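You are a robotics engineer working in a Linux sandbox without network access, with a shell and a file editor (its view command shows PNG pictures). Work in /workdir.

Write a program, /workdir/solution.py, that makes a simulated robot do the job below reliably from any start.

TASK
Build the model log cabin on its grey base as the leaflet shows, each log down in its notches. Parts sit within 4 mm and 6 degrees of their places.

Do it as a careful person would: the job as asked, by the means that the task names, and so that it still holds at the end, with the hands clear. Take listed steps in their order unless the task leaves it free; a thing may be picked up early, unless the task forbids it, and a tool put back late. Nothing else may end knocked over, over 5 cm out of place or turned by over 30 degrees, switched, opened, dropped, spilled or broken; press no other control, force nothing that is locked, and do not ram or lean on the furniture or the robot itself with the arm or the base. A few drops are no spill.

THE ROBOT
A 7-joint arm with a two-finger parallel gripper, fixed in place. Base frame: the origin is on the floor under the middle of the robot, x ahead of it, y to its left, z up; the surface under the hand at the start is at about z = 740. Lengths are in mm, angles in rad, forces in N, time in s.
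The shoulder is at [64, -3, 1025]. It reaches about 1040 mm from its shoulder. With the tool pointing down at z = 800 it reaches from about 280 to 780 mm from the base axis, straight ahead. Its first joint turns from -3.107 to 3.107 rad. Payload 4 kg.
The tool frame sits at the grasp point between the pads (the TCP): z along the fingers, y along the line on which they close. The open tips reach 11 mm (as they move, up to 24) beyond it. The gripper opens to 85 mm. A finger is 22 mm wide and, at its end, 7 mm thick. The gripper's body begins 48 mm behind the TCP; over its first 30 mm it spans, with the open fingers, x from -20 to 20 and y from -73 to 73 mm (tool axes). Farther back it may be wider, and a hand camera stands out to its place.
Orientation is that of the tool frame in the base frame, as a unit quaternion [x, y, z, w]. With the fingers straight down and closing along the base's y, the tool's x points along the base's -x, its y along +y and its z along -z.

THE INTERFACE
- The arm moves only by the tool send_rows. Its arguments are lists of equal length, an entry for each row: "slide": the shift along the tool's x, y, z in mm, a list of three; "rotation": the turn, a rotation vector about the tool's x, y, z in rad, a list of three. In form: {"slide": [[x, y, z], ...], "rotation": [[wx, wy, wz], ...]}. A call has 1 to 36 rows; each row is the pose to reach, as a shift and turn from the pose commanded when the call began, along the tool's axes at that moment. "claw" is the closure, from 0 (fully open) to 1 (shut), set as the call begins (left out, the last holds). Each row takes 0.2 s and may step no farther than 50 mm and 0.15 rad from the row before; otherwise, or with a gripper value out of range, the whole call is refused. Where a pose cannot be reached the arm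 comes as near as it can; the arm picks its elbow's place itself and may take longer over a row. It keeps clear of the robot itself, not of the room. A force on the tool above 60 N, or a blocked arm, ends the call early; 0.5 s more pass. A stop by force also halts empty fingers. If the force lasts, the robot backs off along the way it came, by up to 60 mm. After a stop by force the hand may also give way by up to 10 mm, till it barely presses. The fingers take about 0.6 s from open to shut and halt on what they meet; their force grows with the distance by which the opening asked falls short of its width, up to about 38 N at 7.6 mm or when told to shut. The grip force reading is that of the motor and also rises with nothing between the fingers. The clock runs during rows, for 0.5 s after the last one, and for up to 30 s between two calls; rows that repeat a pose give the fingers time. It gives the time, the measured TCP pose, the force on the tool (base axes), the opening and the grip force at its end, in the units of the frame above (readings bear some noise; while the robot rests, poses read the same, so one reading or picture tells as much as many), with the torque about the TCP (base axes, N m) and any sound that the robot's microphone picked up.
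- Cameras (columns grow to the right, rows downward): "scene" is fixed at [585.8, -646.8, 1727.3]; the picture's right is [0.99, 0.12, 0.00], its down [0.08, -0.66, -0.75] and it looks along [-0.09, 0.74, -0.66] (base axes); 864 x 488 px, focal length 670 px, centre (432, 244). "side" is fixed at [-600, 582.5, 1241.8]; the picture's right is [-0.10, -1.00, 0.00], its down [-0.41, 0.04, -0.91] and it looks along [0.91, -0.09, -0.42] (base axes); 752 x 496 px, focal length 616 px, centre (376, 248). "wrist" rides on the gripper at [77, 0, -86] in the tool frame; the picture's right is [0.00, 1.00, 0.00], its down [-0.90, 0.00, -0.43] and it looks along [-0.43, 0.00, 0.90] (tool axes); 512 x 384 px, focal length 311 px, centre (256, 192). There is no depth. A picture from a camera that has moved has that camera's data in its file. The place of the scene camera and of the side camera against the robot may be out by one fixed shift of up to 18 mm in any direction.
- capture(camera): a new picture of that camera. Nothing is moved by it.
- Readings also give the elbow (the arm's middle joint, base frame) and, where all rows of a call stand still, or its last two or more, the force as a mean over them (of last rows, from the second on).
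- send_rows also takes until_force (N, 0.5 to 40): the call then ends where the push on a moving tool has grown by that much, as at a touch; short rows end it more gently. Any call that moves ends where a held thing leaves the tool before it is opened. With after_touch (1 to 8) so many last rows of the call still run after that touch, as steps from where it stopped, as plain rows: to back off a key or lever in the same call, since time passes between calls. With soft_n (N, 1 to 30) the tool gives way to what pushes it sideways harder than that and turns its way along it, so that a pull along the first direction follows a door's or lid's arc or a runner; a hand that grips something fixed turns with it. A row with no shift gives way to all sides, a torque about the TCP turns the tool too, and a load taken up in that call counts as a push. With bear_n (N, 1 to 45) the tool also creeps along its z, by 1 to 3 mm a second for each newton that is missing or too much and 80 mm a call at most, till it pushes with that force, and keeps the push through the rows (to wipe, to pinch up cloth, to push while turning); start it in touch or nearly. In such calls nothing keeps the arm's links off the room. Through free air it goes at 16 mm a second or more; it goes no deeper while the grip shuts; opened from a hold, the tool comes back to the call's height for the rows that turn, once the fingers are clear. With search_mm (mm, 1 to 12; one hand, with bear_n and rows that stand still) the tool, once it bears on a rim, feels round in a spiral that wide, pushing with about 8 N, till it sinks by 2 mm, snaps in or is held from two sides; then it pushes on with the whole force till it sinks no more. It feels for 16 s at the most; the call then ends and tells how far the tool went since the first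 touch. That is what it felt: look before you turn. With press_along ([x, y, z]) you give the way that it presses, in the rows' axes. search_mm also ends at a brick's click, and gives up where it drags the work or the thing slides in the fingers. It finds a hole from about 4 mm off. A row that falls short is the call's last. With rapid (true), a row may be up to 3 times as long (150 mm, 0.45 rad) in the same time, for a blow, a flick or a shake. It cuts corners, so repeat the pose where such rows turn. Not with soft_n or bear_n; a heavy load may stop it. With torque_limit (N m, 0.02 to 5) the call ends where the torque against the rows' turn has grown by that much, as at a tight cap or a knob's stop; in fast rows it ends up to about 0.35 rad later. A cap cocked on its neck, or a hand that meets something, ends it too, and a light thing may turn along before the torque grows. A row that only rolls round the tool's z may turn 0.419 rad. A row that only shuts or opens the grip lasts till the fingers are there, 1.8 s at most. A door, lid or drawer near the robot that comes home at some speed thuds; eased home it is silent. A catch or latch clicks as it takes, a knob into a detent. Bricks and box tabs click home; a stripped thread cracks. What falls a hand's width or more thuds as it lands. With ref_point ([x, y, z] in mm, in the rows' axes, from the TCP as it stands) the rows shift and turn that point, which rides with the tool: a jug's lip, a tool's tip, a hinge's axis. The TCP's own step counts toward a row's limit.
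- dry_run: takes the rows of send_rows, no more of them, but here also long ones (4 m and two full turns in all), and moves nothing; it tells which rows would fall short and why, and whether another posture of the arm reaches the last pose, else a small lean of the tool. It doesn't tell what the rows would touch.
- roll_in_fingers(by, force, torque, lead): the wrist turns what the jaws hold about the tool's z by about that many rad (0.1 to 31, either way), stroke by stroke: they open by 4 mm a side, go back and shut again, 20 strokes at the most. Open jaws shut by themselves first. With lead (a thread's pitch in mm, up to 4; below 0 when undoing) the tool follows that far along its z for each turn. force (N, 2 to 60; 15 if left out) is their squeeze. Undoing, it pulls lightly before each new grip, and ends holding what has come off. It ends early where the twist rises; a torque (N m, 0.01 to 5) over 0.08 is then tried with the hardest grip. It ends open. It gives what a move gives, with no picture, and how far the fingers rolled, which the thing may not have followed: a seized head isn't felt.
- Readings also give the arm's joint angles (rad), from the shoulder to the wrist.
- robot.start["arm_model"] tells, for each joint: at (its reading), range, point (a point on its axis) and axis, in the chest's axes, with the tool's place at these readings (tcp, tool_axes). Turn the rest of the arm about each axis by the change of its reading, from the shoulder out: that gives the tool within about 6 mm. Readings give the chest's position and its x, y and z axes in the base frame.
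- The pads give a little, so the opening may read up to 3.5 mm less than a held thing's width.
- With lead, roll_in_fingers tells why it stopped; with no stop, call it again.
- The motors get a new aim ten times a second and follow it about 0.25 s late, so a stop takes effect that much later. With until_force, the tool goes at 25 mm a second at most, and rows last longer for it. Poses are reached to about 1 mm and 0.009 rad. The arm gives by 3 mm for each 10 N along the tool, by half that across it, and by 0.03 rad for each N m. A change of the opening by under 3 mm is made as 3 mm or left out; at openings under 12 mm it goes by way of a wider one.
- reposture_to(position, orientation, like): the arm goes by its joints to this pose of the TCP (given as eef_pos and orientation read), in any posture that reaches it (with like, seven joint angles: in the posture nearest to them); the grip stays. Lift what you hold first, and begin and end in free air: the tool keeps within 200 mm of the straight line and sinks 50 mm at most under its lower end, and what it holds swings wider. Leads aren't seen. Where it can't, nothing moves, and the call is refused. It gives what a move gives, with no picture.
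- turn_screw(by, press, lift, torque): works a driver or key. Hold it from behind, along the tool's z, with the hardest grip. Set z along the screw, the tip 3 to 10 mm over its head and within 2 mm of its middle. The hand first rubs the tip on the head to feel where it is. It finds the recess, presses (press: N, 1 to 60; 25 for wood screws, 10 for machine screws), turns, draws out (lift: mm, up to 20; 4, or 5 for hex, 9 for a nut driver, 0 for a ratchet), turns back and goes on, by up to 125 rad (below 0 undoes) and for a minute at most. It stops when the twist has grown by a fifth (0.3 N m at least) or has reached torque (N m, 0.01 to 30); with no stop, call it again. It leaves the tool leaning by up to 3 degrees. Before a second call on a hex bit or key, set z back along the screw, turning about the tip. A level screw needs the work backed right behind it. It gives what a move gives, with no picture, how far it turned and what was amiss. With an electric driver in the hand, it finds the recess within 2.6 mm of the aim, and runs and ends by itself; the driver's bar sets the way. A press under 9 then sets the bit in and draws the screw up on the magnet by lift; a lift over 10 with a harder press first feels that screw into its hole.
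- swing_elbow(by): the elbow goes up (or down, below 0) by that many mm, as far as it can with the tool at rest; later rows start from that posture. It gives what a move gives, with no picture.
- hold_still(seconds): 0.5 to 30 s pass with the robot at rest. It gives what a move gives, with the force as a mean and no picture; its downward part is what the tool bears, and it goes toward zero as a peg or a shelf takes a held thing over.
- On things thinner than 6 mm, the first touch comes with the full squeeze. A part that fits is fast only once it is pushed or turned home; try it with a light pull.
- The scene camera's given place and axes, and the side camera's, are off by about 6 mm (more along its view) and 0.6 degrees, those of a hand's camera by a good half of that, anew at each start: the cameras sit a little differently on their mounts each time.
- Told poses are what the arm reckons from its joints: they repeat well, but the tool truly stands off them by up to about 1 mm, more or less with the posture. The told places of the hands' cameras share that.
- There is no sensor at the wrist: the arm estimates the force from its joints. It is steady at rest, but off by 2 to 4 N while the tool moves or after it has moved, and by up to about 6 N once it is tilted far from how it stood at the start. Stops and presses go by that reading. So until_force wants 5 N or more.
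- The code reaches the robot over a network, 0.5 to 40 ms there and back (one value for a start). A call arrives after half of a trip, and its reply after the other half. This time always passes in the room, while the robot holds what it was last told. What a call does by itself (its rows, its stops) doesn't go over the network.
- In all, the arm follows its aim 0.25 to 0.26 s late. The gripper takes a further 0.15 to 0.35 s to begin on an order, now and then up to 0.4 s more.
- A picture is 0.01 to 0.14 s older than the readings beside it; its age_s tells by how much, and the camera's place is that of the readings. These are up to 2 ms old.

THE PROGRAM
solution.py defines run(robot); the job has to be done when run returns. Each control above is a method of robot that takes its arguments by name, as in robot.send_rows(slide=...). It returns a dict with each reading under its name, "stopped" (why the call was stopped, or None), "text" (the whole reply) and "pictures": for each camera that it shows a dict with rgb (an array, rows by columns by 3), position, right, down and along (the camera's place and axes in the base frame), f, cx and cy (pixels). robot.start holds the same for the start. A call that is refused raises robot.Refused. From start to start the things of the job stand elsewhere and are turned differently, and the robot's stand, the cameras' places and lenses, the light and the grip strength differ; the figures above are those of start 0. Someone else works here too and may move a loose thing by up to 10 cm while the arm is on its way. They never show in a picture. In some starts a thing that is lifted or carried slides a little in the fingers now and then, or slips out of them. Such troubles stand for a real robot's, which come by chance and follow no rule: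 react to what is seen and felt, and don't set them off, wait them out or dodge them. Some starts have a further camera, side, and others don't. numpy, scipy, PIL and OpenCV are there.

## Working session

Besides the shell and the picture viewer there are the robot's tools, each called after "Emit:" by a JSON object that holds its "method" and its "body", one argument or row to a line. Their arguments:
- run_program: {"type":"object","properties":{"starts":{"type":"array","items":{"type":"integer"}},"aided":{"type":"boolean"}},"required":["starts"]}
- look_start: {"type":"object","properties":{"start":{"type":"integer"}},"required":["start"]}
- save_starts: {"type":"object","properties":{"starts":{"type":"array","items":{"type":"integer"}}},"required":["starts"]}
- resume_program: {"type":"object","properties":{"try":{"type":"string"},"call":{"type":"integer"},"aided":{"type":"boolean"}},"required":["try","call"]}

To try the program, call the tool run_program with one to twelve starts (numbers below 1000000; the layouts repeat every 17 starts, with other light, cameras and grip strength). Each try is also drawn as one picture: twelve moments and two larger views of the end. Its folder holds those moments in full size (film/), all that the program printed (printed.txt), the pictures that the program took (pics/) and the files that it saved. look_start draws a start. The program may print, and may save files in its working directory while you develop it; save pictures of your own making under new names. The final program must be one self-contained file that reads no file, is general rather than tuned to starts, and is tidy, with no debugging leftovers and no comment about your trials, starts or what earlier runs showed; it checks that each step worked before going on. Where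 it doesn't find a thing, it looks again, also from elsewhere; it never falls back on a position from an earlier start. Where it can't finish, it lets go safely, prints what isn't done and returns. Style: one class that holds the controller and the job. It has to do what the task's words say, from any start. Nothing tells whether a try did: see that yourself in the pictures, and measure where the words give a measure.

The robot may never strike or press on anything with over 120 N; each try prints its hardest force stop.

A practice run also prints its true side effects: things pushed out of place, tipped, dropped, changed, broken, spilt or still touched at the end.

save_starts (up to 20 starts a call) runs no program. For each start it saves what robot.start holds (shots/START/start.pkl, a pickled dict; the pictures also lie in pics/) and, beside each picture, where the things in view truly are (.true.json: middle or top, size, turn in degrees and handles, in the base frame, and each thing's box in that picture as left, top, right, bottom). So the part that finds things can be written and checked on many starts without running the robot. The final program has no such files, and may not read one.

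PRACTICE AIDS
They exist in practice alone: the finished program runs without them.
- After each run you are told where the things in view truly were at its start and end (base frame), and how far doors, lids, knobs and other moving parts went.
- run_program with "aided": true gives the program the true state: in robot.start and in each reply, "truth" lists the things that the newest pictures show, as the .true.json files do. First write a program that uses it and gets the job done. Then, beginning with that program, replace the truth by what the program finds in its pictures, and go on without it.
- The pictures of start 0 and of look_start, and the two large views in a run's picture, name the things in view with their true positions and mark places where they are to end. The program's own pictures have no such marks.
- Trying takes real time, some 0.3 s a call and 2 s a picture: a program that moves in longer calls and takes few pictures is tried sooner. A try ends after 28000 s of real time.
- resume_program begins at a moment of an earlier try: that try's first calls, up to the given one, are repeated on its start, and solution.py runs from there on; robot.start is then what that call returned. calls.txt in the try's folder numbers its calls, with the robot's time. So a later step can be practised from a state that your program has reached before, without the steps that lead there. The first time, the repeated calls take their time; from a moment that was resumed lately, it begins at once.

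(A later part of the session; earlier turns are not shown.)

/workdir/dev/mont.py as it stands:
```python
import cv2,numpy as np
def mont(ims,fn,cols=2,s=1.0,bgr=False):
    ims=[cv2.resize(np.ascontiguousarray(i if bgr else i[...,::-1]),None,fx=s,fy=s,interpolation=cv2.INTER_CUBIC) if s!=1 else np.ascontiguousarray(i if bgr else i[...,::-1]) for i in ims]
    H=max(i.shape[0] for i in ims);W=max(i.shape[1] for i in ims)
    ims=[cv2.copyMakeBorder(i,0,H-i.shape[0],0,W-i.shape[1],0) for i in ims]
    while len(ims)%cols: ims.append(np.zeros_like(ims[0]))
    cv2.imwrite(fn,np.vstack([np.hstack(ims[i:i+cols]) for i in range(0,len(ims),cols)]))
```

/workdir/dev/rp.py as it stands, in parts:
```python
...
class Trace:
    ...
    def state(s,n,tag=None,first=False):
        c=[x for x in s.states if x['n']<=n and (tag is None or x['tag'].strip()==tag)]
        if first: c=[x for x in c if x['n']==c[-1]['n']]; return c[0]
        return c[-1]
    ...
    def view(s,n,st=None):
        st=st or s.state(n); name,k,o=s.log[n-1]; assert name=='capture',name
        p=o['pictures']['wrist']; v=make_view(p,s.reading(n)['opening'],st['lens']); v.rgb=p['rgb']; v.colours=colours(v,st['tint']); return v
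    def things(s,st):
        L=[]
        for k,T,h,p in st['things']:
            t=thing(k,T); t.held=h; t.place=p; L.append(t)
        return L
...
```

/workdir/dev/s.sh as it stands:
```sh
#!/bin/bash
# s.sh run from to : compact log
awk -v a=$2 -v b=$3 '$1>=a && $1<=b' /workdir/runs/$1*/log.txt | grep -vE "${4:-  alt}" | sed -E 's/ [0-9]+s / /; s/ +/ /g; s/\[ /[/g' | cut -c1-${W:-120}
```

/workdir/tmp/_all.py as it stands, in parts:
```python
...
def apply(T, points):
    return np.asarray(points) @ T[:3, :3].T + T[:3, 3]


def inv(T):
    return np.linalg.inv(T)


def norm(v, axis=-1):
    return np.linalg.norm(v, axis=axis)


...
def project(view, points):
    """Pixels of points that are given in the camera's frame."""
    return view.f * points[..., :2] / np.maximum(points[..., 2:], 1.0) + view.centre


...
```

View /workdir/start0/pics/000_scene.png

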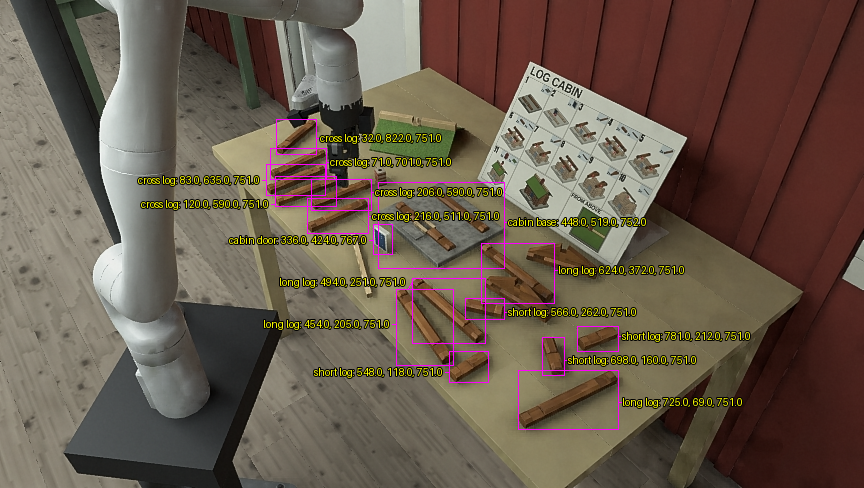

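```bash
cd /workdir/dev && cat lib.py | head -40; ./s.sh 009_start1/ 0 70 2>/dev/null | head -5; python - <<'E'
from rp import *
ims=[]
for run in ('009_start1/','009_start5/','009_start8/'):
    t=Trace(run.rstrip('/')+'/..'+'/'+run.rstrip('/')) if 0 else Trace(run)
    for kind in ('door','chimney'):
        best=[]
        for n,(name,k,o) in enumerate(t.log,1):
            if name!='capture' or 'wrist' not in o['pictures'] or n<30: continue
            try: st=t.state(n); v=t.view(n)
            except Exception: continue
            for x in t.things(st):
                if x.kind==kind and not x.held:
                    c=apply(inv(v.eye),x.T[:3,3]); p=project(v,c)
                    side=abs((x.T[:3,1])@(v.eye[:3,3]-x.T[:3,3]))/norm(c)
                    if c[2]>50 and 50<p[0]<460 and 50<p[1]<330: best.append((-(side if kind=='door' else 1)/c[2],n,p,c[2],v))
        best.sort(key=lambda b:b[0])
        for b in best[:2]:
            r=int(40*311/b[3]); p=b[2].astype(int); im=cv2.getRectSubPix(b[4].rgb,(2*r,2*r),tuple(map(float,p)))
            ims.append(cv2.resize(im,(200,200),interpolation=cv2.INTER_CUBIC))
while len(ims)%4: ims.append(ims[0]*0)
cv2.imwrite('/workdir/tmp/o.png',np.vstack([np.hstack(ims[i:i+4]) for i in range(0,len(ims),4)])[...,::-1]); print(len(ims))
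E
```

```text
import sys,pickle,time,json,glob; sys.path.insert(0,'/workdir/dev')
open('/workdir/tmp/_all.py','w').write(''.join(open(f).read() for f in sorted(glob.glob('/workdir/src/[a-y]_*.py'))))
exec(compile(open('/workdir/tmp/_all.py').read(),'/workdir/tmp/_all.py','exec'))
from mont import mont
np.set_printoptions(suppress=True,precision=2,linewidth=170)
def drawv(view,rgb,parts,others=None,k=2):
    im=cv2.resize(rgb,None,fx=k,fy=k,interpolation=cv2.INTER_CUBIC)
    im=np.clip(255*(im/230.)**.8,0,255).astype(np.uint8)
    for e in all_edges([view],parts,parts if others is None else others):
        r,w=nearest_edge(e,2)
        for u,t,rr,ww in zip(e.pixel,e.tangent,r,w):
            p=(u+.5)*k-.5; cv2.line(im,tuple(np.round((p-t*k*.6)*16).astype(int)),tuple(np.round((p+t*k*.6)*16).astype(int)),(0,255,255) if abs(rr)<.9 and ww>.15 else (255,0,255),1,cv2.LINE_AA,4)
    return im
def truth(k):
    T={}
    for f in glob.glob(f'/workdir/shots/{k%17}/pics/*.true.json'):
        for t in json.load(open(f))['things']: T[(t['name'],tuple(t['centre']))]=t
    return list(T.values())
def load(fn,calib=True):
    pics,n,start=pickle.load(open(fn,'rb'))[:3]
    b=CabinBuilder(Record(start=start)); A=[make_view(p,o,np.eye(4)) for p,o in pics]
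    for v,(p,o) in zip(A,pics): v.rgb=p['rgb']
    V=A[:n]; b.find_table(V); b.detect(V,('base','leaflet','roof')); close=A[n:n+5]
    for v in close: v.colours=colours(v,b.tint)
    b.base=b.things[0]
    useful = close + sorted(V, key=lambda view: norm(view.eye[:2, 3] - b.base.T[:2, 3]))[:5]
    for _ in range(3):
        b.lens=calibrate(useful,b.base,b.lens)
        for v in A: v.eye=v.told@b.lens
        if calib>1: print(twist(b.lens)*[1,1,1,1e3,1e3,1e3],b.base.T[:3,3],np.array([agreement([v],b.base,[])[0] for v in useful]))
    b.level=b.base.T[2,3]; b.things=[b.base]
    return b,V,closeTraceback (most recent call last):
  File "<stdin>", line 4, in <module>
  File "/workdir/dev/rp.py", line 4, in __init__
    s.start,s.log,s.states=pickle.load(open(glob.glob(f'/workdir/runs/{run}*/trace.pkl')[0],'rb'))
                                            ~~~~~~~~~~~~~~~~~~~~~~~~~~~~~~~~~~~~~~~~~~~~^^^
IndexError: list index out of range
```

```bash
cd /workdir/dev && sed -i "s#glob.glob(f'/workdir/runs/{run}\*/trace.pkl')\[0\]#sorted(glob.glob(f'/workdir/runs/{run}*/trace.pkl'))[0]#" rp.py && python - <<'E'
from rp import *
ims=[]
for run in ('009_start1','009_start5','009_start10'):
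    t=Trace(run)
    for kind in ('door','chimney'):
        best=[]
        for n,(name,k,o) in enumerate(t.log,1):
            if name!='capture' or 'wrist' not in o['pictures'] or n<30: continue
            try: st=t.state(n); v=t.view(n)
            except Exception: continue
            for x in t.things(st):
                if x.kind==kind and not x.held:
                    c=apply(inv(v.eye),x.T[:3,3]); p=project(v,c)
                    side=abs((x.T[:3,1])@(v.eye[:3,3]-x.T[:3,3]))/norm(c)
                    if c[2]>50 and 50<p[0]<460 and 50<p[1]<330 and (kind!='door' or n<80): best.append((-(side if kind=='door' else 1)/c[2],n,p,c[2],v))
        best.sort(key=lambda b:b[0])
        for b in best[:2]:
            r=int(40*311/b[3]); p=b[2].astype(int); im=cv2.getRectSubPix(b[4].rgb,(2*r,2*r),tuple(map(float,p)))
            ims.append(cv2.resize(im,(200,200),interpolation=cv2.INTER_CUBIC))
while len(ims)%4: ims.append(ims[0]*0)
cv2.imwrite('/workdir/tmp/o.png',np.vstack([np.hstack(ims[i:i+4]) for i in range(0,len(ims),4)])[...,::-1]); print(len(ims))
E
```

```text
12
```

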